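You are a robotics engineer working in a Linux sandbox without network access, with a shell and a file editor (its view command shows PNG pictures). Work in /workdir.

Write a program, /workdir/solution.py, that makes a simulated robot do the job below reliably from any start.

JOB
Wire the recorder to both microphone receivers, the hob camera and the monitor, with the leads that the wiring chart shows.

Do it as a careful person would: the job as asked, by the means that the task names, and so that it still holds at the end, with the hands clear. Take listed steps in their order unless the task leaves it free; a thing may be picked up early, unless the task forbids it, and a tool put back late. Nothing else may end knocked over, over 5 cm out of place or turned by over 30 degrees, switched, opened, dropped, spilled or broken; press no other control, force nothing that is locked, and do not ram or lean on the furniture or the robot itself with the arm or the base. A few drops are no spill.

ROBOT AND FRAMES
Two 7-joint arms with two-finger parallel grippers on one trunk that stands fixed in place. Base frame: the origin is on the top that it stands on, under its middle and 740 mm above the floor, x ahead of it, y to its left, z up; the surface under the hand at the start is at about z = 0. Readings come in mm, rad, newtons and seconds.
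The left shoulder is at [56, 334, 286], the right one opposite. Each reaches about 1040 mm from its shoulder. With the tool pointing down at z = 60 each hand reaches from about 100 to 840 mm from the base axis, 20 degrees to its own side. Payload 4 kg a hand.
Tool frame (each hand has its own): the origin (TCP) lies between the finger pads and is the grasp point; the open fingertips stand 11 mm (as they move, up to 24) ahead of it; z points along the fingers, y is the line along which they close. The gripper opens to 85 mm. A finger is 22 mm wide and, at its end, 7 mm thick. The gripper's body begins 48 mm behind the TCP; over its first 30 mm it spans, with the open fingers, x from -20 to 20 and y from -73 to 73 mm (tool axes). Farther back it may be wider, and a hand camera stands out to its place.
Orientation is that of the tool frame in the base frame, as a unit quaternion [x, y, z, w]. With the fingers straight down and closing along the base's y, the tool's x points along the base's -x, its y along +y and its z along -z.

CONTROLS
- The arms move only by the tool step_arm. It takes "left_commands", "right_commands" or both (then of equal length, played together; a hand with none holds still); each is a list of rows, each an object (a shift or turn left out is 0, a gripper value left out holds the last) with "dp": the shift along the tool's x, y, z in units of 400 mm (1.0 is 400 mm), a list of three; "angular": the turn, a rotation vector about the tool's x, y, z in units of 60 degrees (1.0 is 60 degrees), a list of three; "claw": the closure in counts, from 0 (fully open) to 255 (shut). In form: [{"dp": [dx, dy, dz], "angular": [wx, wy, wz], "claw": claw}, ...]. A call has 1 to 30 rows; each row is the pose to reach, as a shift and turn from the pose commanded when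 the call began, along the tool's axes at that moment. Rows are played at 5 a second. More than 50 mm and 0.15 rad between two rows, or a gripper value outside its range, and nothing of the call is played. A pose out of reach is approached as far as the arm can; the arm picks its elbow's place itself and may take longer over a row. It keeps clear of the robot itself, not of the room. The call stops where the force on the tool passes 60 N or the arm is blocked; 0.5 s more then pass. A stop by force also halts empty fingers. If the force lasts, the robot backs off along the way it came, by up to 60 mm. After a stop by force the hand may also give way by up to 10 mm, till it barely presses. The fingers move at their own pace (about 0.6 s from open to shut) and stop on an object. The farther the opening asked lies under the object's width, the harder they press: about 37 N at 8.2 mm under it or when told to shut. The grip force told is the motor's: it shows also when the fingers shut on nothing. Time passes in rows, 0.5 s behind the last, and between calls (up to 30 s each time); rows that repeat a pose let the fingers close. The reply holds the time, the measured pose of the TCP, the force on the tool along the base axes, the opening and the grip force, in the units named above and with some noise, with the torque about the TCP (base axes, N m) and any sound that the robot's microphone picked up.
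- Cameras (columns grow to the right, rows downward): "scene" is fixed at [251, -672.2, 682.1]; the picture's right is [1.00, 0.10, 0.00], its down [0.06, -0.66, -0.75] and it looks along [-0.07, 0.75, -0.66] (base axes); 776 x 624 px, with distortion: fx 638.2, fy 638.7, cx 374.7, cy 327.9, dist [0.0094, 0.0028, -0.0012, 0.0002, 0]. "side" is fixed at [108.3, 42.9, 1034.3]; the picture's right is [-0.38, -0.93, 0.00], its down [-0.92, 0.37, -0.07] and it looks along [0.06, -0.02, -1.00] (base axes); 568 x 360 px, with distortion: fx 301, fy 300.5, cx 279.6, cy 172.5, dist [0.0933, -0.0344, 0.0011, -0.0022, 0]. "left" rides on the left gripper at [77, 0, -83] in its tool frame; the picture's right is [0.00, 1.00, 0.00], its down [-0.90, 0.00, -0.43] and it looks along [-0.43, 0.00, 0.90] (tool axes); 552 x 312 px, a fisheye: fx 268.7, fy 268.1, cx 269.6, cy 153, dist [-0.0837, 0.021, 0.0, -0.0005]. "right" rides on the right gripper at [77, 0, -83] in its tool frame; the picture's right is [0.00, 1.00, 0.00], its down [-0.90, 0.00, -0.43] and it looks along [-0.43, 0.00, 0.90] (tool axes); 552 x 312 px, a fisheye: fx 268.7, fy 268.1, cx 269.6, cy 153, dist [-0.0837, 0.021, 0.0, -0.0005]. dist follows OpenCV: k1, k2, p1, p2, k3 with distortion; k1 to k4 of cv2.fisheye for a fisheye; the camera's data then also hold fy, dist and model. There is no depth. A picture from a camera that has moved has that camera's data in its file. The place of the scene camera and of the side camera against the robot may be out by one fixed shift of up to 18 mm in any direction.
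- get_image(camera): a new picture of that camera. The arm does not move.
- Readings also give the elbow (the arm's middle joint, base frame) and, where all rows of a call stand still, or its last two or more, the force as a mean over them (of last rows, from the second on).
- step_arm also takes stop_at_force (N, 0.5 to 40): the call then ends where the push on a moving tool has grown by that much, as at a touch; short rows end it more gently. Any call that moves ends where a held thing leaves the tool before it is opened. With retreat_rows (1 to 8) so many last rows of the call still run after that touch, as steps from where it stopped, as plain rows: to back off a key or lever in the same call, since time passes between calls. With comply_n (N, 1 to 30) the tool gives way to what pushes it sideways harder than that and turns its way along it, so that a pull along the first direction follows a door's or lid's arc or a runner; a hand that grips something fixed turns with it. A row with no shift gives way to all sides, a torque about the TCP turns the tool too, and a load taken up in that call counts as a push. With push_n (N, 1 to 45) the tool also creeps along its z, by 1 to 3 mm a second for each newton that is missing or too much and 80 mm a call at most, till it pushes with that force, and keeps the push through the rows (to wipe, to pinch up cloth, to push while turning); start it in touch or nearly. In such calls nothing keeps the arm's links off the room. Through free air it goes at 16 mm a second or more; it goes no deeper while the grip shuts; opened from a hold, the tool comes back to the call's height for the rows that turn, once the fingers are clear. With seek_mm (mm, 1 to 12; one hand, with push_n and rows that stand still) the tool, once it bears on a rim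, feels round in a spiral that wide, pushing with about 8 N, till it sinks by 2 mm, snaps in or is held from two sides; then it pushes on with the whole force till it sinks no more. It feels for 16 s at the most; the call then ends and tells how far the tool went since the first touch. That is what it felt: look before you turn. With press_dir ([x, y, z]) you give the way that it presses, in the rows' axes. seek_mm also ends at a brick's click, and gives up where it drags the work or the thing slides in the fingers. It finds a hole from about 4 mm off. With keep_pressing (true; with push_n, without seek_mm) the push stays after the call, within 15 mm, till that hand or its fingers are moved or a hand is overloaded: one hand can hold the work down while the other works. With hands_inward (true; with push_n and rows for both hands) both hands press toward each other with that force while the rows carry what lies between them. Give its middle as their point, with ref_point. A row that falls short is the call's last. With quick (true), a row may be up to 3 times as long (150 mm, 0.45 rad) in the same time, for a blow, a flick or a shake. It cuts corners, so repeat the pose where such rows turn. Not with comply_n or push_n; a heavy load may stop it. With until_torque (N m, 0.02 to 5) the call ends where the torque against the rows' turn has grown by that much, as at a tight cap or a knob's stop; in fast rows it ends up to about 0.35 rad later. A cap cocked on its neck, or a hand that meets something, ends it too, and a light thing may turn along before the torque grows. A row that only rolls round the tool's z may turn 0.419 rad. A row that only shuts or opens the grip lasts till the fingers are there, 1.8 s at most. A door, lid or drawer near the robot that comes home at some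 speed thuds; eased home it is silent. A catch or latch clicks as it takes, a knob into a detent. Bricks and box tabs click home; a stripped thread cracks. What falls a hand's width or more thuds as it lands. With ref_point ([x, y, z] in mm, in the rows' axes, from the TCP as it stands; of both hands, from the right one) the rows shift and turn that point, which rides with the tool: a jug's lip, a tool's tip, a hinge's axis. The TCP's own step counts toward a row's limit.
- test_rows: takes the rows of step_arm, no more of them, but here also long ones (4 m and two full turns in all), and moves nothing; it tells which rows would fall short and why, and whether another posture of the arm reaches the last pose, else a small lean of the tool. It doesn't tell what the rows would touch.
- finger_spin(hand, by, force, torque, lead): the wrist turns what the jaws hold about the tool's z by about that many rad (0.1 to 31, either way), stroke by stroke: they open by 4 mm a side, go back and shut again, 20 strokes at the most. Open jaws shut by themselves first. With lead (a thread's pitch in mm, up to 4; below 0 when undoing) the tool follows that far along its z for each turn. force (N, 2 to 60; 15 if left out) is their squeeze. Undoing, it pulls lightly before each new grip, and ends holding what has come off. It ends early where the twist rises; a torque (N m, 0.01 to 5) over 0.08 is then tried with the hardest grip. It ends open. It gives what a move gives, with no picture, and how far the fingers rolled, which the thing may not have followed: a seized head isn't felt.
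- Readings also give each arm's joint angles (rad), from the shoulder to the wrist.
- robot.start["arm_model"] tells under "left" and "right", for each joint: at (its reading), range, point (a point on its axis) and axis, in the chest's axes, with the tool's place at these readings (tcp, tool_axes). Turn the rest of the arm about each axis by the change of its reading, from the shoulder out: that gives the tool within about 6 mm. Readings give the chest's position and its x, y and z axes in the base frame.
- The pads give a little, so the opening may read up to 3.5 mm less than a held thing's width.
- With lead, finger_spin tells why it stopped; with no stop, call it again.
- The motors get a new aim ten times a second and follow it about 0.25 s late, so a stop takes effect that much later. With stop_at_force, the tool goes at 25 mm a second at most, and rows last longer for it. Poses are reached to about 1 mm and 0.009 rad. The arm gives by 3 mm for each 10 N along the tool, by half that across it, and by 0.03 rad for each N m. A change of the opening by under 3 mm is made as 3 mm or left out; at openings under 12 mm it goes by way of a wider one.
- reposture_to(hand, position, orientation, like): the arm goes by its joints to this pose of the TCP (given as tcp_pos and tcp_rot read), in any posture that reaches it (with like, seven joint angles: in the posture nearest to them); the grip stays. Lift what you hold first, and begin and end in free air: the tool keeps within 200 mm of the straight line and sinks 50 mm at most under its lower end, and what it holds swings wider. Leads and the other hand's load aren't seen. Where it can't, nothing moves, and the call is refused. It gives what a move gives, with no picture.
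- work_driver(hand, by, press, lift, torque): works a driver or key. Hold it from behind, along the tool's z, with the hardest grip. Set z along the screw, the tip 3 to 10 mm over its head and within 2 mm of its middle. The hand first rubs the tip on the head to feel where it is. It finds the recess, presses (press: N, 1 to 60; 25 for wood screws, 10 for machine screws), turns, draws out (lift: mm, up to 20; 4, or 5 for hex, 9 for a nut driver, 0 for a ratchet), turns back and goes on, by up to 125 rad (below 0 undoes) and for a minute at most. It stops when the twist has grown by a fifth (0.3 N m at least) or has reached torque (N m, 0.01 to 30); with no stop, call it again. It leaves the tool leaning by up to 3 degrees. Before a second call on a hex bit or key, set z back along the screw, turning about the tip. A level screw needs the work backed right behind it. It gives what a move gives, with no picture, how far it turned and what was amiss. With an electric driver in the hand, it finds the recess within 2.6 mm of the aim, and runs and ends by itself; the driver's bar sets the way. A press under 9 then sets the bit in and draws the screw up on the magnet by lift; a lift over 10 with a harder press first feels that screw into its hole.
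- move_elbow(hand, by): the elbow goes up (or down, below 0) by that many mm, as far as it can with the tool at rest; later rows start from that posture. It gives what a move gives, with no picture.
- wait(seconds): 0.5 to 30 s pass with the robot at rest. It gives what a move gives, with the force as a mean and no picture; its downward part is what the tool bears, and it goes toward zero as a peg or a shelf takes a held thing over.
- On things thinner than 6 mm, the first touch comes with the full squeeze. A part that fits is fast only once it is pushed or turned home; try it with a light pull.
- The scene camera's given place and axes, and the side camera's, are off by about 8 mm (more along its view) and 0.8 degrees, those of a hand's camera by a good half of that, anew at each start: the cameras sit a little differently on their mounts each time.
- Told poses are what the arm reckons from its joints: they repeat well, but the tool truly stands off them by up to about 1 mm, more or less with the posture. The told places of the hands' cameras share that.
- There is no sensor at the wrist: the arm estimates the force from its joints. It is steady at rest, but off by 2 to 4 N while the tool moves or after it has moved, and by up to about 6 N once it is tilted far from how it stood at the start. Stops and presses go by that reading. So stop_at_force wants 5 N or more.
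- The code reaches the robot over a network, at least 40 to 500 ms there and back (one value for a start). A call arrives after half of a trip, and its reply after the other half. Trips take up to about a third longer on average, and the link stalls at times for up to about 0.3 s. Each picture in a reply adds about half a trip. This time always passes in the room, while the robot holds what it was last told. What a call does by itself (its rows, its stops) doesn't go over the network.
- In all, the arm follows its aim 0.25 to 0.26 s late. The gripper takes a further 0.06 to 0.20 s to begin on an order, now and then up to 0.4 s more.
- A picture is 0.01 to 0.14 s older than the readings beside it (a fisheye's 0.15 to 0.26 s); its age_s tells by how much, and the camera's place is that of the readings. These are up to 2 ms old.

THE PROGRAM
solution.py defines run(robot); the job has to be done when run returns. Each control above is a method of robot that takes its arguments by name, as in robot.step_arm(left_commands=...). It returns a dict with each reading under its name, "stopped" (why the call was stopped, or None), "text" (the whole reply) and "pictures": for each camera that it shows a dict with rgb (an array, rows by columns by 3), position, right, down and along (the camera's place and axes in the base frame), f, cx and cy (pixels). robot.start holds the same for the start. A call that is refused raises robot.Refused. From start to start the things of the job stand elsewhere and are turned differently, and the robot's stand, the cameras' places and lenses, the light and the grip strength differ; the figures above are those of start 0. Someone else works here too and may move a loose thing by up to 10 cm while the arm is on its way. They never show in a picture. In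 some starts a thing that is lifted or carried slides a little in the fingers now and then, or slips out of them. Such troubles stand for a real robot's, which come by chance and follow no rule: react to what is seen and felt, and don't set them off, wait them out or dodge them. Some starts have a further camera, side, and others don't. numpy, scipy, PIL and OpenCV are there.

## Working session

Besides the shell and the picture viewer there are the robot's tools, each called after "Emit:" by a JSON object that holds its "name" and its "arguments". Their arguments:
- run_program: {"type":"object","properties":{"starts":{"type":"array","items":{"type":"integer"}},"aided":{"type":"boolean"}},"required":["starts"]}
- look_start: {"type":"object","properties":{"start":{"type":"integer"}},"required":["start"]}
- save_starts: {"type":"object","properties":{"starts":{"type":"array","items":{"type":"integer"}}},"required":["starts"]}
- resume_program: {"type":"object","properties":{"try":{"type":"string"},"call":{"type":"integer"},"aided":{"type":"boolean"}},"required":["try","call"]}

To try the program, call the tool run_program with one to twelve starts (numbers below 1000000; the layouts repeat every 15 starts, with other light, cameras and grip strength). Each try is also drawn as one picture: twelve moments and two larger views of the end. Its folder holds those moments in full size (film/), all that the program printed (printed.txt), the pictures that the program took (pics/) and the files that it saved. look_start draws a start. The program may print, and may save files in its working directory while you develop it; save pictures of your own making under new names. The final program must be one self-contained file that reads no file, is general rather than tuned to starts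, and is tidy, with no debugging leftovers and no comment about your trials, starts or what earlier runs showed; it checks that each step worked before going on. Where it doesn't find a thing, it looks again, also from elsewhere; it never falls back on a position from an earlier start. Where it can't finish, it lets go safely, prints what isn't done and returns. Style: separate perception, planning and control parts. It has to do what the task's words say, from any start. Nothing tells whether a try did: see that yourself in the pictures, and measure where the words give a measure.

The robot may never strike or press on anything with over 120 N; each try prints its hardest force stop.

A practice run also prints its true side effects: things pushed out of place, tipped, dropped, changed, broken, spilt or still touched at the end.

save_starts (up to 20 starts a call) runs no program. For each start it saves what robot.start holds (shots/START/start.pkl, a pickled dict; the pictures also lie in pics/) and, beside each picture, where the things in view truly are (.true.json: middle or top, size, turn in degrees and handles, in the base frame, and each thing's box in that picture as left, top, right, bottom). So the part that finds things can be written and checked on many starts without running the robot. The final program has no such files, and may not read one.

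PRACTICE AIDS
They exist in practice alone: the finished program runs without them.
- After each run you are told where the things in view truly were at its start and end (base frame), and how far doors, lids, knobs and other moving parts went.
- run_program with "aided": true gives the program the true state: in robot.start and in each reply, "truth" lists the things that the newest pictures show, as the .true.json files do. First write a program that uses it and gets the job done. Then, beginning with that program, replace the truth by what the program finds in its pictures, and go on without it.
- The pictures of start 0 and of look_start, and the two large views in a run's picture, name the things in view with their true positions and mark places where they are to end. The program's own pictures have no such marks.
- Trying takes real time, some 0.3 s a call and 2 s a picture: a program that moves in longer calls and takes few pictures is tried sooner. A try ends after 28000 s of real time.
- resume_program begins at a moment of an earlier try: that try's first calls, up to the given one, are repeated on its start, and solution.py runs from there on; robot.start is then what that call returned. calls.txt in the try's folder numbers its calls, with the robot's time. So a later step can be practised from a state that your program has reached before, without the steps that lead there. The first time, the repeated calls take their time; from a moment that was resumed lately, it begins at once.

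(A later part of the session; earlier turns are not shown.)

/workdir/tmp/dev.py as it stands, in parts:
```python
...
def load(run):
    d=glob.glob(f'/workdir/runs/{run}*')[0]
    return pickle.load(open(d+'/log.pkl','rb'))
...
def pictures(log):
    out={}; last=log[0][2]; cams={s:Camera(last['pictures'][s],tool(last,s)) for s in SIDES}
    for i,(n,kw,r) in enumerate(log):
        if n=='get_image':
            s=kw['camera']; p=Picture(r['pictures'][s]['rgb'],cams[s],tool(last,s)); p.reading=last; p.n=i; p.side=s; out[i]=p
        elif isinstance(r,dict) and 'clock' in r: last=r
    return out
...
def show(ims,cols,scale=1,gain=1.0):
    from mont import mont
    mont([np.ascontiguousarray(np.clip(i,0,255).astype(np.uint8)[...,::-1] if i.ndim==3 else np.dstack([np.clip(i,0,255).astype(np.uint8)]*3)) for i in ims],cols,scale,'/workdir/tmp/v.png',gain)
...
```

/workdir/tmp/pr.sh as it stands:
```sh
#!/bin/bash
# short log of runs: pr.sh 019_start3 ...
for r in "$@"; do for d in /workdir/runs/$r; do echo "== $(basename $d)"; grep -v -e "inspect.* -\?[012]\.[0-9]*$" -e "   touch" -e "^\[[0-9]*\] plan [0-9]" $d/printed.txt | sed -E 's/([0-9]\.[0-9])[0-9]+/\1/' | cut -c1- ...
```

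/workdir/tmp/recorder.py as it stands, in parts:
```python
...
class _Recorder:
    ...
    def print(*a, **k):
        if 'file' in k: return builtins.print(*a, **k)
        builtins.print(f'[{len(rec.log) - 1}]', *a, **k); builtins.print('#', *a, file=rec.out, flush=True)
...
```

Emit:
{"name": "run_program", "arguments": {"starts": [16,24,19,21]}}

```text
start 16: the program ran to its end; ended at 570 s after 299 calls; force stops 0; side effects: none; picture: runs/021_start16/film.png
truly, at the start (base frame, mm): blue lead middle [258.0, 286.0, 3.0]; blue jack plug middle [299.0, 133.0, 8.0], turned -174.0 degrees; blue jack plug middle [251.0, 128.0, 8.0], turned -174.0 degrees; red lead middle [166.0, 311.0, 3.0]; red jack plug middle [142.0, 155.0, 8.0], turned 163.0 degrees; red jack plug middle [96.0, 169.0, 8.0], turned 163.0 degrees; yellow lead middle [242.0, -130.0, 3.0]; yellow video plug middle [223.0, 16.0, 6.0], turned 17.0 degrees; yellow video plug middle [177.0, 2.0, 6.0], turned 17.0 degrees; green lead middle [204.0, -311.0, 3.0]; green video plug middle [152.0, -173.0, 6.0], turned 30.0 degrees; green video plug middle [111.0, -197.0, 6.0], turned 30.0 degrees; wiring chart middle [632.0, -51.0, 178.0], turned -89.0 degrees
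truly, at the end (base frame, mm): blue lead middle [182.0, 191.0, 22.0]; blue jack plug middle [313.0, 345.0, 42.0], turned -90.0 degrees; blue jack plug middle [313.0, 39.0, 42.0], turned -90.0 degrees; red lead middle [164.0, 170.0, 16.0]; red jack plug middle [313.0, 225.0, 42.0], turned -90.0 degrees; red jack plug middle [313.0, 87.0, 42.0], turned -90.0 degrees; yellow lead middle [224.0, -178.0, 42.0]; yellow video plug middle [302.0, -9.0, 42.0], turned -89.0 degrees; yellow video plug middle [302.0, -310.0, 42.0], turned -90.0 degrees; green lead middle [161.0, -123.0, 22.0]; green video plug middle [302.0, -185.0, 42.0], turned -90.0 degrees; green video plug middle [303.0, -57.0, 42.0], turned -90.0 degrees; press handle middle [380.0, 710.0, 12.0], turned -90.0 degrees; press spindle middle [380.0, 870.0, 56.0], turned -90.0 degrees
 hand 1.4473049100524236
[125]    touch [-14.4  -0.1  -0.6]
[126]    push [ 1.8  0.  -1.7] True
[131]    inspect CHEF -0.701177755248807
[134] plan 7.7 r red body plug[125. 187.] h-100 spot[123. 180.] hand-85 tilt-20 open35 -> [157. 152.] h-100
[139]   -> 7.2 r red body plug[125. 185.] h-100 spot[128. 200.] hand-100 tilt-30 open23 -> [160. 168.] h-100
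[154] plan 1.5 r red body plug[158. 166.] h-98 spot[159. 170.] hand-98 tilt5 open28 -> MIC 1 h0
[160]   -> 0.9 r red body plug[158. 164.] h-98 spot[159. 168.] hand-98 tilt5 open28 -> MIC 1 h0
[169]    in hand 0.9324293823095218
[170]    touch [-23.2  -0.   -1.1]
[171]    seek [ 2.3  0.1 -1.3] 1.0 True
[176]    inspect MIC 1 -1.442775600099651
[179] plan 1.8 r yellow body plug[223.  18.] h107 spot[224.  14.] hand-73 tilt-10 open34 -> CAM h-180
[183]   -> 1.4 r yellow body plug[224.  16.] h106 spot[225.  13.] hand-74 tilt-10 open34 -> CAM h-180
[192]    in hand -1.8708669799757445
[193]    touch [-5.7 -0.1 -0.5]
[194]    seek [1.1 0.3 0.1] 1.9 True
[202]    inspect CAM -0.7892821042178184
[205] plan 3.0 l yellow body plug[169.  31.] h79 spot[168.  27.] hand79 tilt5 open34 -> CAMERA h0
[214]   -> 1.4 l yellow body plug[168.  31.] h79 spot[168.  27.] hand79 tilt5 open34 -> CAMERA h0
[223]    in hand 2.839229326524162
[224]    touch [-7.7 -0.1 -0.9]
[225]    seek [ 0.8 -1.5 -0.8] 1.4 True
[230]    inspect CAMERA -0.14204889188658854
[234] plan 1.4 l green body plug[ 153. -172.] h120 spot[ 155. -176.] hand120 tilt5 open34 -> MONITOR h0
[240]   -> 0.8 l green body plug[ 151. -172.] h120 spot[ 153. -175.] hand120 tilt5 open34 -> MONITOR h0
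[249]    in hand 2.2235798758115948
[250]    touch [-9.6 -0.2 -0.7]
[251]    seek [-0.3 -1.1 -0.3] 1.6 True
[256]    inspect MONITOR -0.07812509961820524
[259] plan 2.0 l green body plug[  75. -135.] h99 spot[  76. -139.] hand99 tilt0 open34 -> MON h0
[265]   -> 1.3 l green body plug[  74. -134.] h100 spot[  74. -138.] hand100 tilt0 open34 -> MON h0
[274]    in hand 2.476128426319576
[275]    touch [-9.6  0.6 -0.6]
[276]    seek [-0.1 -0.8 -0.2] 1.1 True
[281]    inspect MON -0.07175180433011974
[285]    inspect CAMERA -0.20386973055599356
[285]    inspect MONITOR 0.08264908311628005
[290]    inspect MON -0.8085070673342898
[290]    inspect CAM -0.40342772713307795
[290]    inspect MIC 2 -0.5974976895448663
[290]    inspect MIC 1 -1.1561862783262882
[296]    inspect CHEF -1.5606038740746726
[296]    inspect HOST -1.1947786527633752
[299] All four leads are plugged in at both ends.

start 24: the program ran to its end; ended at 731 s after 359 calls; force stops 0; side effects: none; picture: runs/021_start24/film.png
truly, at the start (base frame, mm): blue lead middle [292.0, 335.0, 3.0]; blue jack plug middle [271.0, 176.0, 8.0], turned 149.0 degrees; blue jack plug middle [229.0, 201.0, 8.0], turned 149.0 degrees; red lead middle [23.0, 187.0, 3.0]; red jack plug middle [138.0, 79.0, 8.0], turned -142.0 degrees; red jack plug middle [100.0, 49.0, 8.0], turned -142.0 degrees; yellow lead middle [274.0, -301.0, 3.0]; yellow video plug middle [307.0, -157.0, 6.0], turned -4.0 degrees; yellow video plug middle [259.0, -154.0, 6.0], turned -4.0 degrees; green lead middle [224.0, -174.0, 3.0]; green video plug middle [225.0, -23.0, 6.0], turned 25.0 degrees; green video plug middle [181.0, -44.0, 6.0], turned 25.0 degrees; wiring chart middle [622.0, 41.0, 178.0], turned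 -87.0 degrees
truly, at the end (base frame, mm): blue lead middle [209.0, 194.0, 21.0]; blue jack plug middle [313.0, 39.0, 42.0], turned -90.0 degrees; blue jack plug middle [313.0, 345.0, 42.0], turned -90.0 degrees; red lead middle [162.0, 156.0, 19.0]; red jack plug middle [313.0, 225.0, 42.0], turned -90.0 degrees; red jack plug middle [313.0, 87.0, 42.0], turned -90.0 degrees; yellow lead middle [183.0, -168.0, 22.0]; yellow video plug middle [303.0, -310.0, 42.0], turned -90.0 degrees; yellow video plug middle [302.0, -10.0, 42.0], turned -87.0 degrees; green lead middle [170.0, -127.0, 22.0]; green video plug middle [302.0, -57.0, 42.0], turned -89.0 degrees; green video plug middle [302.0, -185.0, 42.0], turned -90.0 degrees; press handle middle [380.0, 710.0, 12.0], turned -90.0 degrees; press spindle middle [380.0, 870.0, 56.0], turned -90.0 degrees
   0.4  -1.2]
[197]    seek [-2.  -0.8 -2.8] 0.8 True
[202]    inspect CAM -0.1526515061590885
[206] plan 8.1 l yellow cable plug[ 310. -156.] h72 spot[ 273. -233.] hand14 tilt0 open29 -> [ 176. -207.] h14
[209]   -> 8.0 l yellow cable plug[ 310. -156.] h72 spot[ 270. -232.] hand14 tilt0 open29 -> [ 174. -206.] h14
[222] plan 1.9 l yellow body plug[ 260. -194.] h-15 spot[ 262. -195.] hand-15 tilt10 open34 -> CAMERA h-0
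[225]   -> 1.7 l yellow body plug[ 259. -194.] h-16 spot[ 261. -195.] hand-16 tilt10 open34 -> CAMERA h-0
[234]    in hand 0.9435390666950525
[235]    touch [-3.6 -0.7  0.8]
[236]    seek [-3.6 -2.1  0.4] 3.4 False
[237]    push [ 4.3 -2.3  1.4] False
[239]    touch [ 2.  -0.7  0.2]
[240]    push [ 3.6 -0.   1.1] False
[242]    touch [ 3.4 -0.4  0.3]
[244]    setback the plug did not go home
[248] The yellow lead: the plug did not go home.
[252] plan 0.5 l yellow body plug[ 253. -269.] h-18 spot[ 250. -268.] hand-18 tilt5 open34 -> CAMERA h-0
[255]   -> 0.4 l yellow body plug[ 251. -268.] h-18 spot[ 248. -267.] hand-18 tilt5 open34 -> CAMERA h-0
[264]    in hand -0.47190513319992533
[265]    touch [-4.  -1.3 -0.7]
[266]    seek [ 2.4 -1.9 -0.7] 2.1 True
[271]    inspect CAMERA -1.5022872647710415
[275] plan 1.3 l green body plug[226.  -3.] h131 spot[228.  -6.] hand131 tilt5 open34 -> MON h-0
[280]   -> NONE
[280] The green lead: the close look showed things otherwise.
[285] plan 3.0 l green body plug[226.  -4.] h130 spot[229.  -7.] hand-50 tilt0 open34 -> MON h180
[293]   -> 1.5 l green body plug[225.  -2.] h130 spot[227.  -5.] hand-50 tilt-5 open34 -> MON h180
[303]    in hand -2.418736947730565
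[304]    touch [-8.7 -0.3  0. ]
[305]    seek [-0.7  0.3 -0.7] 1.8 True
[314]    inspect MON 0.032412619431909206
[318] plan 1.9 l green body plug[189.  -4.] h90 spot[189.  -8.] hand90 tilt10 open34 -> MONITOR h-0
[326]   -> 0.8 l green body plug[184.  -7.] h91 spot[184. -10.] hand91 tilt10 open34 -> MONITOR h-0
[335]    in hand 0.1886579539781792
[336]    touch [-5.9 -1.1 -0.6]
[337]    seek [ 0.9 -1.9 -0.3] 2.9 True
[342]    inspect MONITOR -0.8008523686343665
[345]    inspect CAMERA -1.0138982537092716
[345]    inspect MONITOR -0.7121764209364301
[350]    inspect MON -0.6446641312514316
[350]    inspect CAM -0.25161222826460516
[350]    inspect MIC 2 -1.0761314386943468
[350]    inspect MIC 1 -1.5724071832923983
[356]    inspect CHEF 0.16622852360478646
[356]    inspect HOST -0.026251668293014063
[359] All four leads are plugged in at both ends.

start 19: the program ran to its end; ended at 1016 s after 464 calls; force stops 0; side effects: none; picture: runs/021_start19/film.png
truly, at the start (base frame, mm): blue lead middle [280.0, 272.0, 3.0]; blue jack plug middle [250.0, 114.0, 8.0], turned 145.0 degrees; blue jack plug middle [211.0, 142.0, 8.0], turned 145.0 degrees; red lead middle [76.0, 141.0, 3.0]; red jack plug middle [131.0, -7.0, 8.0], turned -168.0 degrees; red jack plug middle [85.0, -16.0, 8.0], turned -168.0 degrees; yellow lead middle [296.0, -121.0, 34.0]; yellow video plug middle [264.0, 17.0, 6.0], turned 35.0 degrees; yellow video plug middle [224.0, -10.0, 6.0], turned 35.0 degrees; green lead middle [192.0, -298.0, 3.0]; green video plug middle [172.0, -151.0, 6.0], turned 17.0 degrees; green video plug middle [126.0, -166.0, 6.0], turned 17.0 degrees; wiring chart middle [619.0, 113.0, 178.0], turned -91.0 degrees
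truly, at the end (base frame, mm): blue lead middle [184.0, 187.0, 18.0]; blue jack plug middle [313.0, 345.0, 42.0], turned -90.0 degrees; blue jack plug middle [313.0, 39.0, 42.0], turned -90.0 degrees; red lead middle [172.0, 155.0, 21.0]; red jack plug middle [313.0, 87.0, 42.0], turned -90.0 degrees; red jack plug middle [313.0, 225.0, 42.0], turned -90.0 degrees; yellow lead middle [180.0, -158.0, 27.0]; yellow video plug middle [302.0, -310.0, 42.0], turned -90.0 degrees; yellow video plug middle [302.0, -9.0, 43.0], turned -90.0 degrees; green lead middle [162.0, -122.0, 17.0]; green video plug middle [302.0, -185.0, 42.0], turned -91.0 degrees; green video plug middle [302.0, -57.0, 42.0], turned -90.0 degrees; press handle middle [380.0, 710.0, 12.0], turned -90.0 degrees; press spindle middle [380.0, 870.0, 56.0], turned -90.0 degrees
 1.2] False
[290]    setback the plug did not go home
[294] The yellow lead: the plug did not go home.
[297] plan 1.4 l yellow body plug[236. -64.] h75 spot[235. -67.] hand75 tilt5 open34 -> CAMERA h-0
[301]   -> 1.0 l yellow body plug[235. -62.] h75 spot[234. -66.] hand75 tilt5 open34 -> CAMERA h-0
[310]    in hand -0.5728387042175314
[311]    touch [-8.2  0.3 -1. ]
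[312]    seek [ 1.1 -1.8 -0.8] 1.5 True
[317]    inspect CAMERA -0.24046813773117037
[320] plan 1.1 l green body plug[ 172. -151.] h108 spot[ 173. -155.] hand108 tilt10 open34 -> MONITOR h-0
[326]   -> 0.5 l green body plug[ 171. -150.] h108 spot[ 172. -153.] hand108 tilt10 open34 -> MONITOR h-0
[335]    in hand 0.789699601199743
[336]    touch [-4.9 -1.  -1.1]
[337]    seek [ 1.4 -1.5 -0.3] 2.2 True
[342]    inspect MONITOR -0.02832413361363706
[345] plan 1.8 l green body plug[ 126. -164.] h102 spot[ 127. -168.] hand102 tilt0 open34 -> MON h-0
[351]   -> 1.2 l green body plug[ 125. -162.] h102 spot[ 126. -166.] hand102 tilt0 open34 -> MON h-0
[360]    in hand 0.050715369416138856
[361]    touch [-8.7  0.1 -0.6]
[362]    seek [ 1.2 -0.1 -0.2] 1.7 True
[367]    inspect MON -0.339951962363898
[371]    inspect CAMERA -0.2360545716312572
[371]    inspect MONITOR -0.5146159231252909
[375]    inspect MON -0.6874861262939476
[375]    inspect CAM None
[375]    inspect MIC 2 -0.5886336844054085
[375]    inspect MIC 1 -1.0967172202941242
[381]    inspect CHEF -0.9003235265162743
[381]    inspect HOST -0.5116112979862351
[385]    inspect CAM None
[392] plan 8.7 l yellow cable plug[ 279. -335.] h1 spot[ 236. -336.] hand13 tilt-10 open29 -> [ 214. -238.] h13
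[399]   -> 6.9 l yellow cable plug[ 279. -335.] h1 spot[ 236. -335.] hand10 tilt-10 open29 -> [ 208. -366.] h10
[416] plan 6.1 l yellow body plug[ 247. -385.] h-36 spot[ 244. -383.] hand129 tilt-10 open41 -> CAM h180
[427]   -> 3.9 l yellow body plug[ 244. -382.] h-36 spot[ 241. -380.] hand129 tilt-10 open41 -> CAM h180
[436]    in hand 3.3802863763172013
[437]    touch [-14.6   0.2  -0.8]
[438]    seek [-5.1  0.  -0.3] 1.1 True
[447]    inspect CAM -0.3669293794704913
[451]    inspect CAMERA -0.7186484621607292
[451]    inspect MONITOR -0.5729644282906179
[455]    inspect MON -0.31006418892218335
[455]    inspect CAM -0.602902088832991
[455]    inspect MIC 2 -0.540391230987666
[455]    inspect MIC 1 -1.0674537102648287
[461]    inspect CHEF -0.8765735346585757
[461]    inspect HOST -0.6599948683427215
[464] All four leads are plugged in at both ends.

start 21: the program ran to its end; ended at 1539 s after 842 calls; force stops 0; side effects: none; picture: runs/021_start21/film.png
truly, at the start (base frame, mm): blue lead middle [287.0, 547.0, 3.0]; blue jack plug middle [283.0, 387.0, 8.0], turned 162.0 degrees; blue jack plug middle [237.0, 402.0, 8.0], turned 162.0 degrees; red lead middle [102.0, 593.0, 3.0]; red jack plug middle [115.0, 436.0, 8.0], turned 176.0 degrees; red jack plug middle [67.0, 440.0, 8.0], turned 176.0 degrees; yellow lead middle [312.0, 138.0, 34.0]; yellow video plug middle [289.0, 271.0, 6.0], turned 21.0 degrees; yellow video plug middle [244.0, 254.0, 6.0], turned 21.0 degrees; green lead middle [172.0, 43.0, 3.0]; green video plug middle [168.0, 191.0, 6.0], turned 11.0 degrees; green video plug middle [121.0, 181.0, 6.0], turned 11.0 degrees; wiring chart middle [594.0, 253.0, 178.0], turned -101.0 degrees
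truly, at the end (base frame, mm): blue lead middle [243.0, 524.0, 20.0]; blue jack plug middle [313.0, 339.0, 42.0], turned -90.0 degrees; blue jack plug middle [313.0, 645.0, 42.0], turned -90.0 degrees; red lead middle [161.0, 458.0, 21.0]; red jack plug middle [313.0, 525.0, 42.0], turned -90.0 degrees; red jack plug middle [313.0, 387.0, 42.0], turned -90.0 degrees; yellow lead middle [136.0, -8.0, 11.0]; yellow video plug middle [122.0, 129.0, 11.0], turned -8.0 degrees; yellow video plug middle [302.0, -10.0, 42.0], turned -88.0 degrees; green lead middle [177.0, 161.0, 19.0]; green video plug middle [302.0, 243.0, 42.0], turned -90.0 degrees; green video plug middle [302.0, 115.0, 42.0], turned -90.0 degrees
684] plan 4.6 l yellow tip plug[212.  67.] h39 spot[197.  97.] hand84 tilt15 open0 -> [214.  70.] h84
[691]   -> 3.3 l yellow tip plug[211.  68.] h39 spot[197.  98.] hand84 tilt15 open0 -> [213.  71.] h84
[701] plan 3.5 l yellow tip plug[217.  56.] h29 spot[229.  34.] hand29 tilt0 open0 -> [216.  57.] h29
[704]   -> 3.3 l yellow tip plug[217.  57.] h29 spot[229.  35.] hand29 tilt0 open0 -> [216.  59.] h29
[712] plan 3.8 l yellow tip plug[201.  68.] h41 spot[217.  49.] hand41 tilt0 open0 -> [200.  70.] h41
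[715]   -> 3.6 l yellow tip plug[201.  69.] h41 spot[217.  50.] hand41 tilt0 open0 -> [200.  71.] h41
[723] plan 3.9 l yellow tip plug[176.  79.] h55 spot[203.  73.] hand55 tilt15 open0 -> [177.  84.] h55
[727]   -> 3.5 l yellow tip plug[175.  80.] h54 spot[202.  74.] hand54 tilt15 open0 -> [176.  85.] h54
[736] plan 3.2 r yellow body plug[160.  88.] h61 spot[159.  85.] hand61 tilt10 open34 -> CAM h-0
[746]   -> 3.3 r yellow tip plug[159.  88.] h60 spot[180.  75.] hand60 tilt0 open0 -> [157.  89.] h60
[755] plan 2.7 r yellow body plug[145.  98.] h60 spot[143.  95.] hand75 tilt10 open41 -> CAM h-0
[759]   -> 3.3 r yellow tip plug[144. 100.] h61 spot[166.  88.] hand61 tilt0 open0 -> [142. 101.] h61
[768] plan 3.5 r yellow tip plug[129. 110.] h68 spot[153. 100.] hand23 tilt0 open0 -> [128. 110.] h23
[771]   -> 3.1 r yellow tip plug[131. 111.] h68 spot[154. 101.] hand23 tilt0 open0 -> [129. 112.] h23
[779] plan 3.6 r yellow tip plug[113. 120.] h75 spot[137. 114.] hand30 tilt0 open0 -> [111. 121.] h30
[782]   -> 3.1 r yellow tip plug[115. 122.] h74 spot[139. 115.] hand29 tilt0 open0 -> [113. 123.] h29
[790] plan 7.0 r yellow body plug[100. 131.] h76 spot[ 99. 128.] hand-104 tilt-5 open34 -> CAM h180
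[797]   -> 5.9 r yellow body plug[ 98. 129.] h77 spot[ 98. 125.] hand-103 tilt-5 open34 -> CAM h180
[803]    setback the fingers hold 12.1 mm instead of 21.0 mm
[805] The yellow lead: the fingers hold 12.1 mm instead of 21.0 mm.
[810] plan 3.3 r yellow tip plug[102. 131.] h74 spot[ 78. 138.] hand29 tilt0 open0 -> [104. 130.] h29
[813]   -> 3.1 r yellow tip plug[104. 132.] h75 spot[ 79. 139.] hand30 tilt0 open0 -> [105. 132.] h30
[822]    inspect CAMERA -0.04631087064086614
[822]    inspect MONITOR -0.1666635577672082
[827]    inspect MON 0.06819184872040296
[827]    inspect MIC 2 -0.40072918339984653
[827]    inspect MIC 1 -0.8536065229321821
[838]    inspect CHEF -0.9482603227825166
[838]    inspect HOST -0.7806860350680154
[842] Not done: no plug is home in CAM.
```

```bash
cd /workdir; tmp/pr.sh 021_start19 021_start21 | cut -c1-170 | head -150
```

```text
== 021_start19
[69]   -> 0.5 r blue body plug[216. 149.] h-125 spot[218. 152.] hand-125 tilt10 open28 -> MIC 2 h-0
[79]    in hand 0.3
[81]    push [ 0.6  0.5 -1.5] True
[93]   -> 3.4 r blue body plug[292. 100.] h-53 spot[287. 107.] hand-53 tilt15 open28 -> HOST h-0
[102]    in hand 0.5
[104]    push [ 2.9  1.1 -1.5] True
[119]   -> 3.7 r red body plug[130.   2.] h-78 spot[129.   3.] hand-108 tilt20 open45 -> MIC 1 h-0
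[128]    in hand 2.2
[130]    seek [-1.9  0.5 -0.9] 1.4 True
[143]   -> 6.7 r red cable plug[83. -6.] h-83 spot[74. 80.] hand-85 tilt0 open20 -> [124. 167.] h-85
[163]   -> 1.0 r red body plug[121.  69.] h-88 spot[121.  73.] hand-88 tilt5 open28 -> CHEF h-0
[172]    in hand 0.0
[174]    push [ 2.4  0.9 -0.9] True
[185]   -> 1.3 r yellow body plug[226. -11.] h125 spot[228. -14.] hand-55 tilt-5 open34 -> CAM h180
[195]    in hand None
[195]    setback the plug has shifted in the fingers
[199] The yellow lead: the plug has shifted in the fingers.
[208]   -> 0.5 r yellow body plug[227.   3.] h72 spot[226.  -1.] hand72 tilt5 open34 -> CAM h-0
[217]    in hand -0.1
[219]    seek [-0.1 -0.1 -1.2] 0.6 True
[237]   -> 11.7 l yellow cable plug[271.  22.] h107 spot[ 218. -203.] hand-30 tilt10 open20 -> [  44. -201.] h-30
[253]   -> 6.4 l yellow body plug[260. -80.] h19 spot[268. -77.] hand19 tilt0 open29 -> [ 268. -117.] h19
[269]   -> 0.8 l yellow body plug[ 264. -117.] h10 spot[ 260. -117.] hand10 tilt5 open34 -> CAMERA h-0
[278]    in hand 0.2
[280]    seek [-2.6 -1.9  0.6] 0.9 False
[281]    push [-1.3 -2.3  2.1] False
[284]    seek [-3.4  1.   0.6] 2.5 False
[285]    push [-2.6  1.7  0.9] False
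[288]    seek [-1.9  1.   0.4] 2.3 False
[289]    push [-0.9  0.8  1.2] False
[290]    setback the plug did not go home
[294] The yellow lead: the plug did not go home.
[301]   -> 1.0 l yellow body plug[235. -62.] h75 spot[234. -66.] hand75 tilt5 open34 -> CAMERA h-0
[310]    in hand -0.5
[312]    seek [ 1.1 -1.8 -0.8] 1.5 True
[326]   -> 0.5 l green body plug[ 171. -150.] h108 spot[ 172. -153.] hand108 tilt10 open34 -> MONITOR h-0
[335]    in hand 0.7
[337]    seek [ 1.4 -1.5 -0.3] 2.2 True
[351]   -> 1.2 l green body plug[ 125. -162.] h102 spot[ 126. -166.] hand102 tilt0 open34 -> MON h-0
[360]    in hand 0.0
[362]    seek [ 1.2 -0.1 -0.2] 1.7 True
[375]    inspect CAM None
[385]    inspect CAM None
[399]   -> 6.9 l yellow cable plug[ 279. -335.] h1 spot[ 236. -335.] hand10 tilt-10 open29 -> [ 208. -366.] h10
[427]   -> 3.9 l yellow body plug[ 244. -382.] h-36 spot[ 241. -380.] hand129 tilt-10 open41 -> CAM h180
[436]    in hand 3.3
[438]    seek [-5.1  0.  -0.3] 1.1 True
[464] All four leads are plugged in at both ends.
== 021_start21
[90]   -> 1.7 l blue body plug[240. 410.] h-108 spot[241. 412.] hand-108 tilt20 open28 -> HOST h-0
[99]    in hand 3.5
[101]    push [ 6.5 -0.3 -1.7] True
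[117]   -> 4.0 l blue body plug[277. 462.] h-96 spot[278. 466.] hand-111 tilt0 open35 -> MIC 2 h-0
[126]    in hand -0.9
[128]    push [ 4.9 -0.4 -1.5] True
[150]   -> 3.0 l red body plug[116. 444.] h-94 spot[115. 443.] hand-94 tilt30 open28 -> CHEF h-0
[159]    in hand 2.6
[161]    push [ 5.9  0.  -1.4] True
[177]   -> NONE
[177] The red lead: the close look showed things otherwise.
[187]   -> 7.7 l red body plug[ 67. 449.] h-92 spot[ 67. 448.] hand88 tilt-30 open28 -> [120. 579.] h88
[207]   -> 2.9 l red body plug[ 82. 519.] h-109 spot[ 83. 523.] hand-109 tilt10 open28 -> MIC 1 h-0
[216]    in hand 4.5
[218]    seek [ 1.9  0.3 -1.4] 1.1 True
[234]   -> 1.2 r yellow body plug[245. 252.] h111 spot[246. 248.] hand-69 tilt-5 open34 -> CAM h180
[243]    in hand -1.8
[245]    seek [-1.7  0.5 -0.1] 1.3 True
[274]   -> NONE
[274] The yellow lead: the close look showed things otherwise.
[290]   -> NONE
[290] The yellow lead: the close look showed things otherwise.
[311]   -> NONE
[311] The yellow lead: the close look showed things otherwise.
[320] plan NONE
[336]   -> 11.6 r yellow cable plug[298. 278.] h82 spot[234.  91.] hand6 tilt0 open20 -> [ 70. 135.] h6
[370]   -> 0.7 r yellow body plug[237. 178.] h-15 spot[233. 179.] hand-15 tilt10 open34 -> CAMERA h-0
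[379]    in hand 1.4
[381]    seek [ 2.7  0.1 -0.1] 1.2 True
[423] plan NONE
[459] plan NONE
[469]    inspect CAM None
[482]    inspect CAM None
[495]   -> 3.0 r yellow tip plug[140. 125.] h31 spot[126. 146.] hand31 tilt0 open0 -> [141. 123.] h31
[506]   -> 3.0 r yellow tip plug[148. 110.] h38 spot[133. 129.] hand38 tilt0 open0 -> [150. 108.] h38
[517]   -> 3.1 r yellow tip plug[157.  96.] h38 spot[142. 116.] hand-7 tilt0 open0 -> [159.  94.] h-7
[528]   -> 3.1 r yellow tip plug[169.  81.] h37 spot[154. 101.] hand-8 tilt0 open0 -> [170.  79.] h-8
[539]   -> 3.1 r yellow tip plug[179.  65.] h33 spot[166.  86.] hand-12 tilt0 open0 -> [180.  64.] h-12
[550]   -> 3.0 r yellow tip plug[190.  51.] h29 spot[178.  72.] hand29 tilt0 open0 -> [191.  49.] h29
[561]   -> 3.2 r yellow tip plug[196.  40.] h27 spot[207.  17.] hand27 tilt0 open0 -> [195.  42.] h27
[577]   -> 3.8 r yellow tip plug[190.  55.] h38 spot[168.  83.] hand-52 tilt-15 open0 -> [188.  57.] h-52
[588]   -> 3.1 r yellow tip plug[198.  47.] h31 spot[185.  69.] hand-14 tilt0 open0 -> [199.  45.] h-14
[599]   -> 3.0 r yellow tip plug[211.  31.] h19 spot[203.  55.] hand19 tilt0 open0 -> [212.  29.] h19
[612]   -> 4.9 r green body plug[134. 200.] h121 spot[139. 192.] hand-29 tilt-10 open46 -> MON h180
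[622]    in hand 8.9
[624]    seek [-6.2  0.5 -1.3] 1.8 True
[644]   -> 1.0 r green body plug[ 45. 199.] h123 spot[ 47. 196.] hand123 tilt10 open34 -> MONITOR h-0
[653]    in hand 2.5
[655]    seek [ 0.   0.2 -0.4] 0.3 True
[691]   -> 3.3 l yellow tip plug[211.  68.] h39 spot[197.  98.] hand84 tilt15 open0 -> [213.  71.] h84
[704]   -> 3.3 l yellow tip plug[217.  57.] h29 spot[229.  35.] hand29 tilt0 open0 -> [216.  59.] h29
[715]   -> 3.6 l yellow tip plug[201.  69.] h41 spot[217.  50.] hand41 tilt0 open0 -> [200.  71.] h41
[727]   -> 3.5 l yellow tip plug[175.  80.] h54 spot[202.  74.] hand54 tilt15 open0 -> [176.  85.] h54
[746]   -> 3.3 r yellow tip plug[159.  88.] h60 spot[180.  75.] hand60 tilt0 open0 -> [157.  89.] h60
[759]   -> 3.3 r yellow tip plug[144. 100.] h61 spot[166.  88.] hand61 tilt0 open0 -> [142. 101.] h61
[771]   -> 3.1 r yellow tip plug[131. 111.] h68 spot[154. 101.] hand23 tilt0 open0 -> [129. 112.] h23
[782]   -> 3.1 r yellow tip plug[115. 122.] h74 spot[139. 115.] hand29 tilt0 open0 -> [113. 123.] h29
[797]   -> 5.9 r yellow body plug[ 98. 129.] h77 spot[ 98. 125.] hand-103 tilt-5 open34 -> CAM h180
[803]    setback the fingers hold 12.1 mm instead of 21.0 mm
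[805] The yellow lead: the fingers hold 12.1 mm instead of 21.0 mm.
[813]   -> 3.1 r yellow tip plug[104. 132.] h75 spot[ 79. 139.] hand30 tilt0 open0 -> [105. 132.] h30
[842] Not done: no plug is home in CAM.
```

View /workdir/runs/021_start21/film.png

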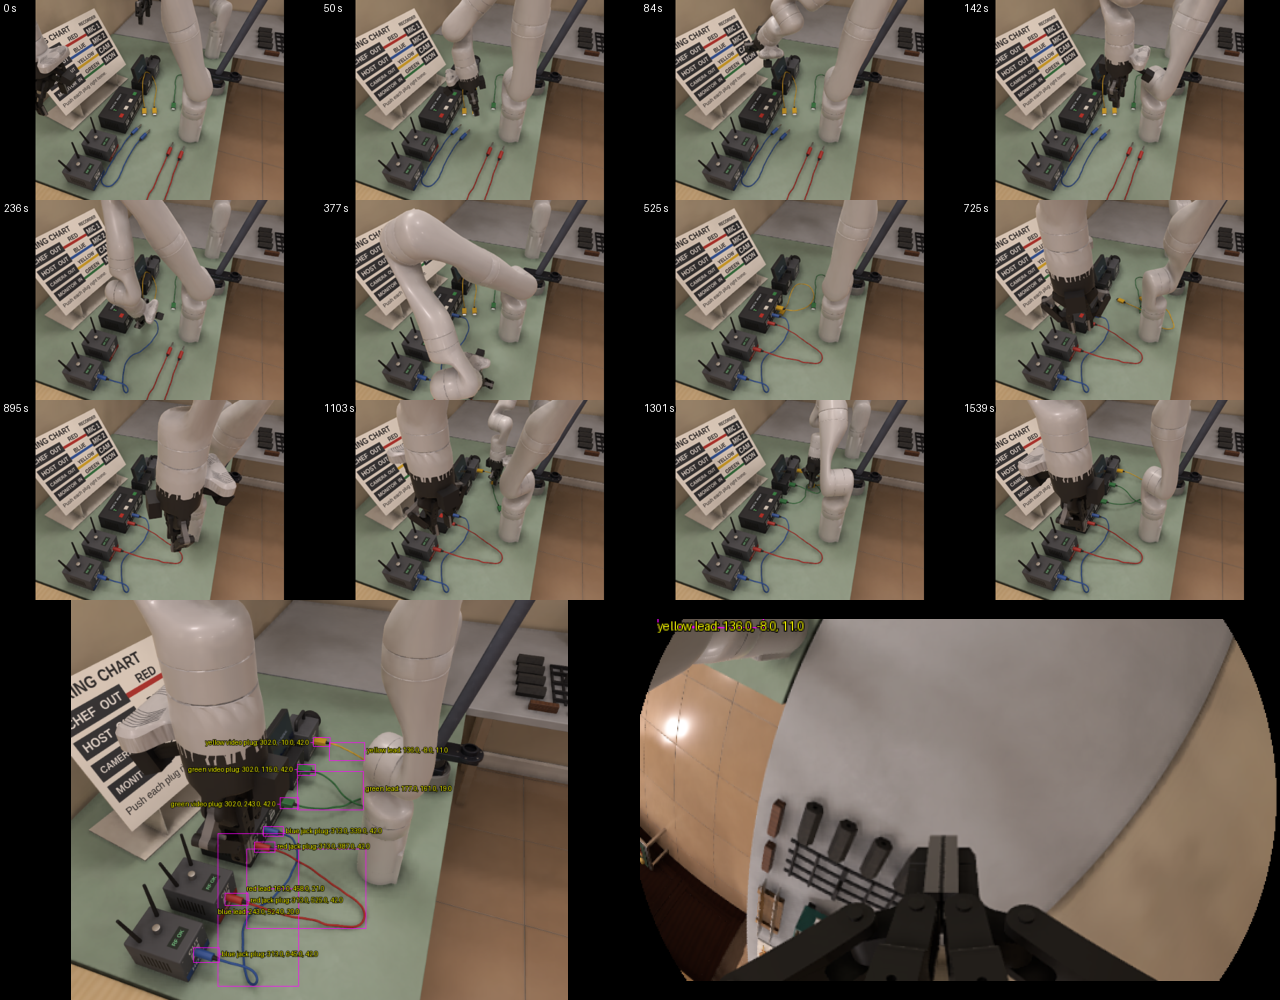

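```bash
cd /workdir; awk '$1+0>=232 && $1+0<=256 || /^#/ && p' runs/021_start19/trace.txt | cut -c1-220; echo; awk '$1+0>=334 && $1+0<=372' runs/021_start21/trace.txt | cut -c1-220; grep -n "pop" runs/02[01]*/trace.txt | cut -c1-220
```

```text
232 repost l 475.6   [343.0, 460.7, 364.2] [0.6, -0.7, 0.2] 45.2  
233 repost l 478.2   [294.4, 161.1, 245.5] [1.5, 0.2, 2.8] 45.2  
234 repost l 480.2   [315.1, 1.8, 178.3] [0.7, 0.0, 2.4] 45.2  
235 repost l 482.2   [204.1, -194.5, 121.4] [0.5, 0.0, 1.6] 45.2  
236 wait r 483.5   [300.1, -659.8, 400.3] [1.1, 1.3, -1.7] 32.8  
237 get_im l        
238 step_a l 486.4 cpu1.0  [204.4, -194.2, 121.3] [0.4, 0.1, 1.5] 19.3  
239 test_r l       {'every row is in reach': ''} every row is in reach
240 step_a l 489.0   [213.9, -200.8, 41.8] [2.0, 0.5, 0.8] 19.3  
241 step_a l 491.2  {'stop_at_force': 6} [214.8, -201.2, 25.3] [2.4, -0.1, 1.8] 19.3 {'stopped in row 6 (left hand)': 'the force on the tool changed by as much as was asked; the commanded pose now lies on the '} 
242 step_a l 492.4   [214.3, -201.7, 26.3] [2.3, -0.1, 0.7] 19.3  
243 step_a l 494.0   [214.2, -201.6, 26.3] [2.2, -0.2, 0.5] 3.2  
244 step_a l 502.4  {'stop_at_force': 15} [43.8, -201.5, 43.3] [0.5, -1.1, 0.7] 3.2 {'heard': 'pop'} 
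245 step_a l 504.0  {'stop_at_force': 7} [45.0, -201.0, 28.0] [0.9, -1.2, 2.9] 3.2  
246 step_a l 505.5   [44.8, -201.5, 28.5] [1.3, -0.5, 0.8] 16.4  
247 step_a l 507.3   [44.2, -201.6, 124.6] [0.3, 0.0, 1.1] 16.4  
248 repost l 510.3   [159.6, 22.0, 302.5] [0.9, 0.9, 1.7] 16.4  
249 wait r 511.6   [300.1, -659.8, 400.3] [1.1, 1.3, -1.9] 32.8  
250 get_im l        
251 repost l 517.5 cpu2.7  [248.2, -75.0, 120.3] [-0.5, -0.6, 2.2] 16.4  
252 wait r 518.7   [300.1, -659.8, 400.3] [1.1, 1.2, -1.6] 32.8  
253 get_im l        
254 step_a l 522.4 cpu1.9  [248.2, -75.1, 120.8] [-0.6, -0.9, 1.8] 28.4  
255 test_r l       {'every row is in reach': ''} every row is in reach
256 step_a l 525.6   [267.9, -76.9, 40.3] [-1.3, 1.0, 2.5] 28.4  

334 repost r 640.9   [233.3, 56.7, 120.1] [-0.4, 0.5, -0.1] 32.8  
335 wait r 642.0   [233.4, 56.4, 120.2] [-0.4, 0.3, 0.0] 32.8  
336 get_im r        
337 step_a r 644.0 cpu0.5  [233.4, 56.4, 120.1] [-0.5, 0.3, 0.1] 19.9  
338 test_r r       {'every row is in reach': ''} every row is in reach
339 step_a r 646.9   [234.2, 90.7, 40.1] [0.3, -0.2, 0.5] 19.9  
340 step_a r 648.8  {'stop_at_force': 6} [233.4, 91.5, 24.3] [1.2, -0.3, 0.0] 19.5 {'stopped in row 6 (right hand)': 'the force on the tool changed by as much as was asked; the commanded pose now lies on the '} 
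341 step_a r 649.8   [234.1, 90.8, 25.2] [0.2, -0.5, -0.6] 19.9  
342 step_a r 651.2   [234.1, 90.8, 25.1] [0.2, -0.4, -0.5] 2.7  
343 step_a r 659.6  {'stop_at_force': 15} [71.2, 135.4, 43.0] [3.8, 1.3, -0.5] 2.7  
344 step_a r 661.0  {'stop_at_force': 7} [69.5, 135.2, 27.3] [1.9, 0.7, 0.3] 2.7  
345 step_a r 662.2   [68.7, 134.8, 26.3] [1.5, 0.7, -0.2] 16.8  
346 step_a r 663.8   [70.7, 135.8, 126.8] [3.2, 0.8, -2.9] 16.8  
347 repost r 669.1 cpu3.0  [155.8, 150.4, 405.4] [-0.2, -1.8, -1.5] 16.8 {'heard': 'pop'} 
348 repost r 672.1   [173.0, 5.2, 681.4] [-0.5, 0.3, -1.0] 16.8  
349 repost r 688.0   [91.4, -271.7, 843.5] [-0.8, -1.2, 0.5] 16.8  
350 repost r 690.5   [-102.7, -437.9, 751.6] [1.6, 0.3, 0.0] 16.8  
351 repost r 693.2   [105.3, -642.0, 586.3] [1.0, 1.5, 1.2] 16.8  
352 repost r 695.8   [377.2, -396.2, 451.2] [1.2, -0.8, -0.4] 16.8  
353 repost r 698.2   [146.6, -64.1, 411.0] [0.8, -0.2, -1.0] 16.8  
354 repost r 700.8   [-197.7, -290.4, 424.3] [-0.8, -0.6, -1.1] 16.8  
355 repost r 703.3   [60.4, -659.7, 399.8] [-2.2, -0.6, -1.0] 16.8  
356 repost l 705.4   [229.4, 549.4, 358.3] [-0.6, -0.7, 0.7] 26.5  
357 repost l 707.4   [271.2, 389.4, 328.9] [-1.4, -1.9, 0.9] 26.5  
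358 repost l 709.4   [212.7, 277.8, 302.6] [0.5, -1.2, 0.5] 26.5  
359 wait r 710.5   [59.9, -660.1, 400.5] [0.2, -0.8, -1.3] 16.8  
360 get_im l        
361 repost l 713.6 cpu0.9  [297.5, 435.9, 342.3] [-1.1, -0.5, -0.7] 26.5  
362 repost l 715.6   [179.5, 661.0, 400.4] [-1.2, -0.8, 0.1] 26.5  
363 repost r 720.5 cpu2.9  [-133.6, -540.6, 497.1] [1.2, -0.6, -0.9] 16.8  
364 repost r 722.5   [-129.2, -334.4, 625.0] [0.4, -0.2, -1.5] 16.8  
365 repost r 724.6   [76.6, -211.9, 703.3] [-1.1, -0.6, -2.2] 16.8  
366 repost r 726.7   [125.0, 31.2, 659.1] [-1.2, 0.5, -1.9] 16.8  
367 repost r 728.8   [358.6, 161.4, 506.3] [0.0, -0.5, -0.5] 16.8  
368 repost r 731.0   [220.7, 181.4, 120.7] [0.6, 0.3, 0.6] 16.8  
369 wait r 732.1   [220.8, 181.6, 121.2] [0.6, 0.3, 0.7] 16.8  
370 get_im r        
371 step_a r 734.2 cpu0.8  [220.8, 181.6, 121.1] [0.6, 0.3, 0.6] 33.5  
372 test_r r       {'every row is in reach': ''} every row is in reach
runs/021_start19/trace.txt:283:244 step_a l 502.4  {'stop_at_force': 15} [43.8, -201.5, 43.3] [0.5, -1.1, 0.7] 3.2 {'heard': 'pop'} 
runs/021_start21/trace.txt:394:347 repost r 669.1 cpu3.0  [155.8, 150.4, 405.4] [-0.2, -1.8, -1.5] 16.8 {'heard': 'pop'} 
```

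```bash
cd /workdir/tmp; cat > sf.py <<'E'
# sf.py run n n n ... : show full pictures
from dev import *
P=pictures(load(sys.argv[1])); ns=[int(a) for a in sys.argv[2:]]
def near(n): return P[min(P,key=lambda k:abs(k-n))]
print([near(n).n for n in ns])
show([near(n).rgb[:200,30:510] for n in ns],2,1.35,1.4)
E
python sf.py 021_start19 184 195 227 237 249 253 269 278
```

```text
[185, 195, 227, 237, 250, 253, 269, 278]
```

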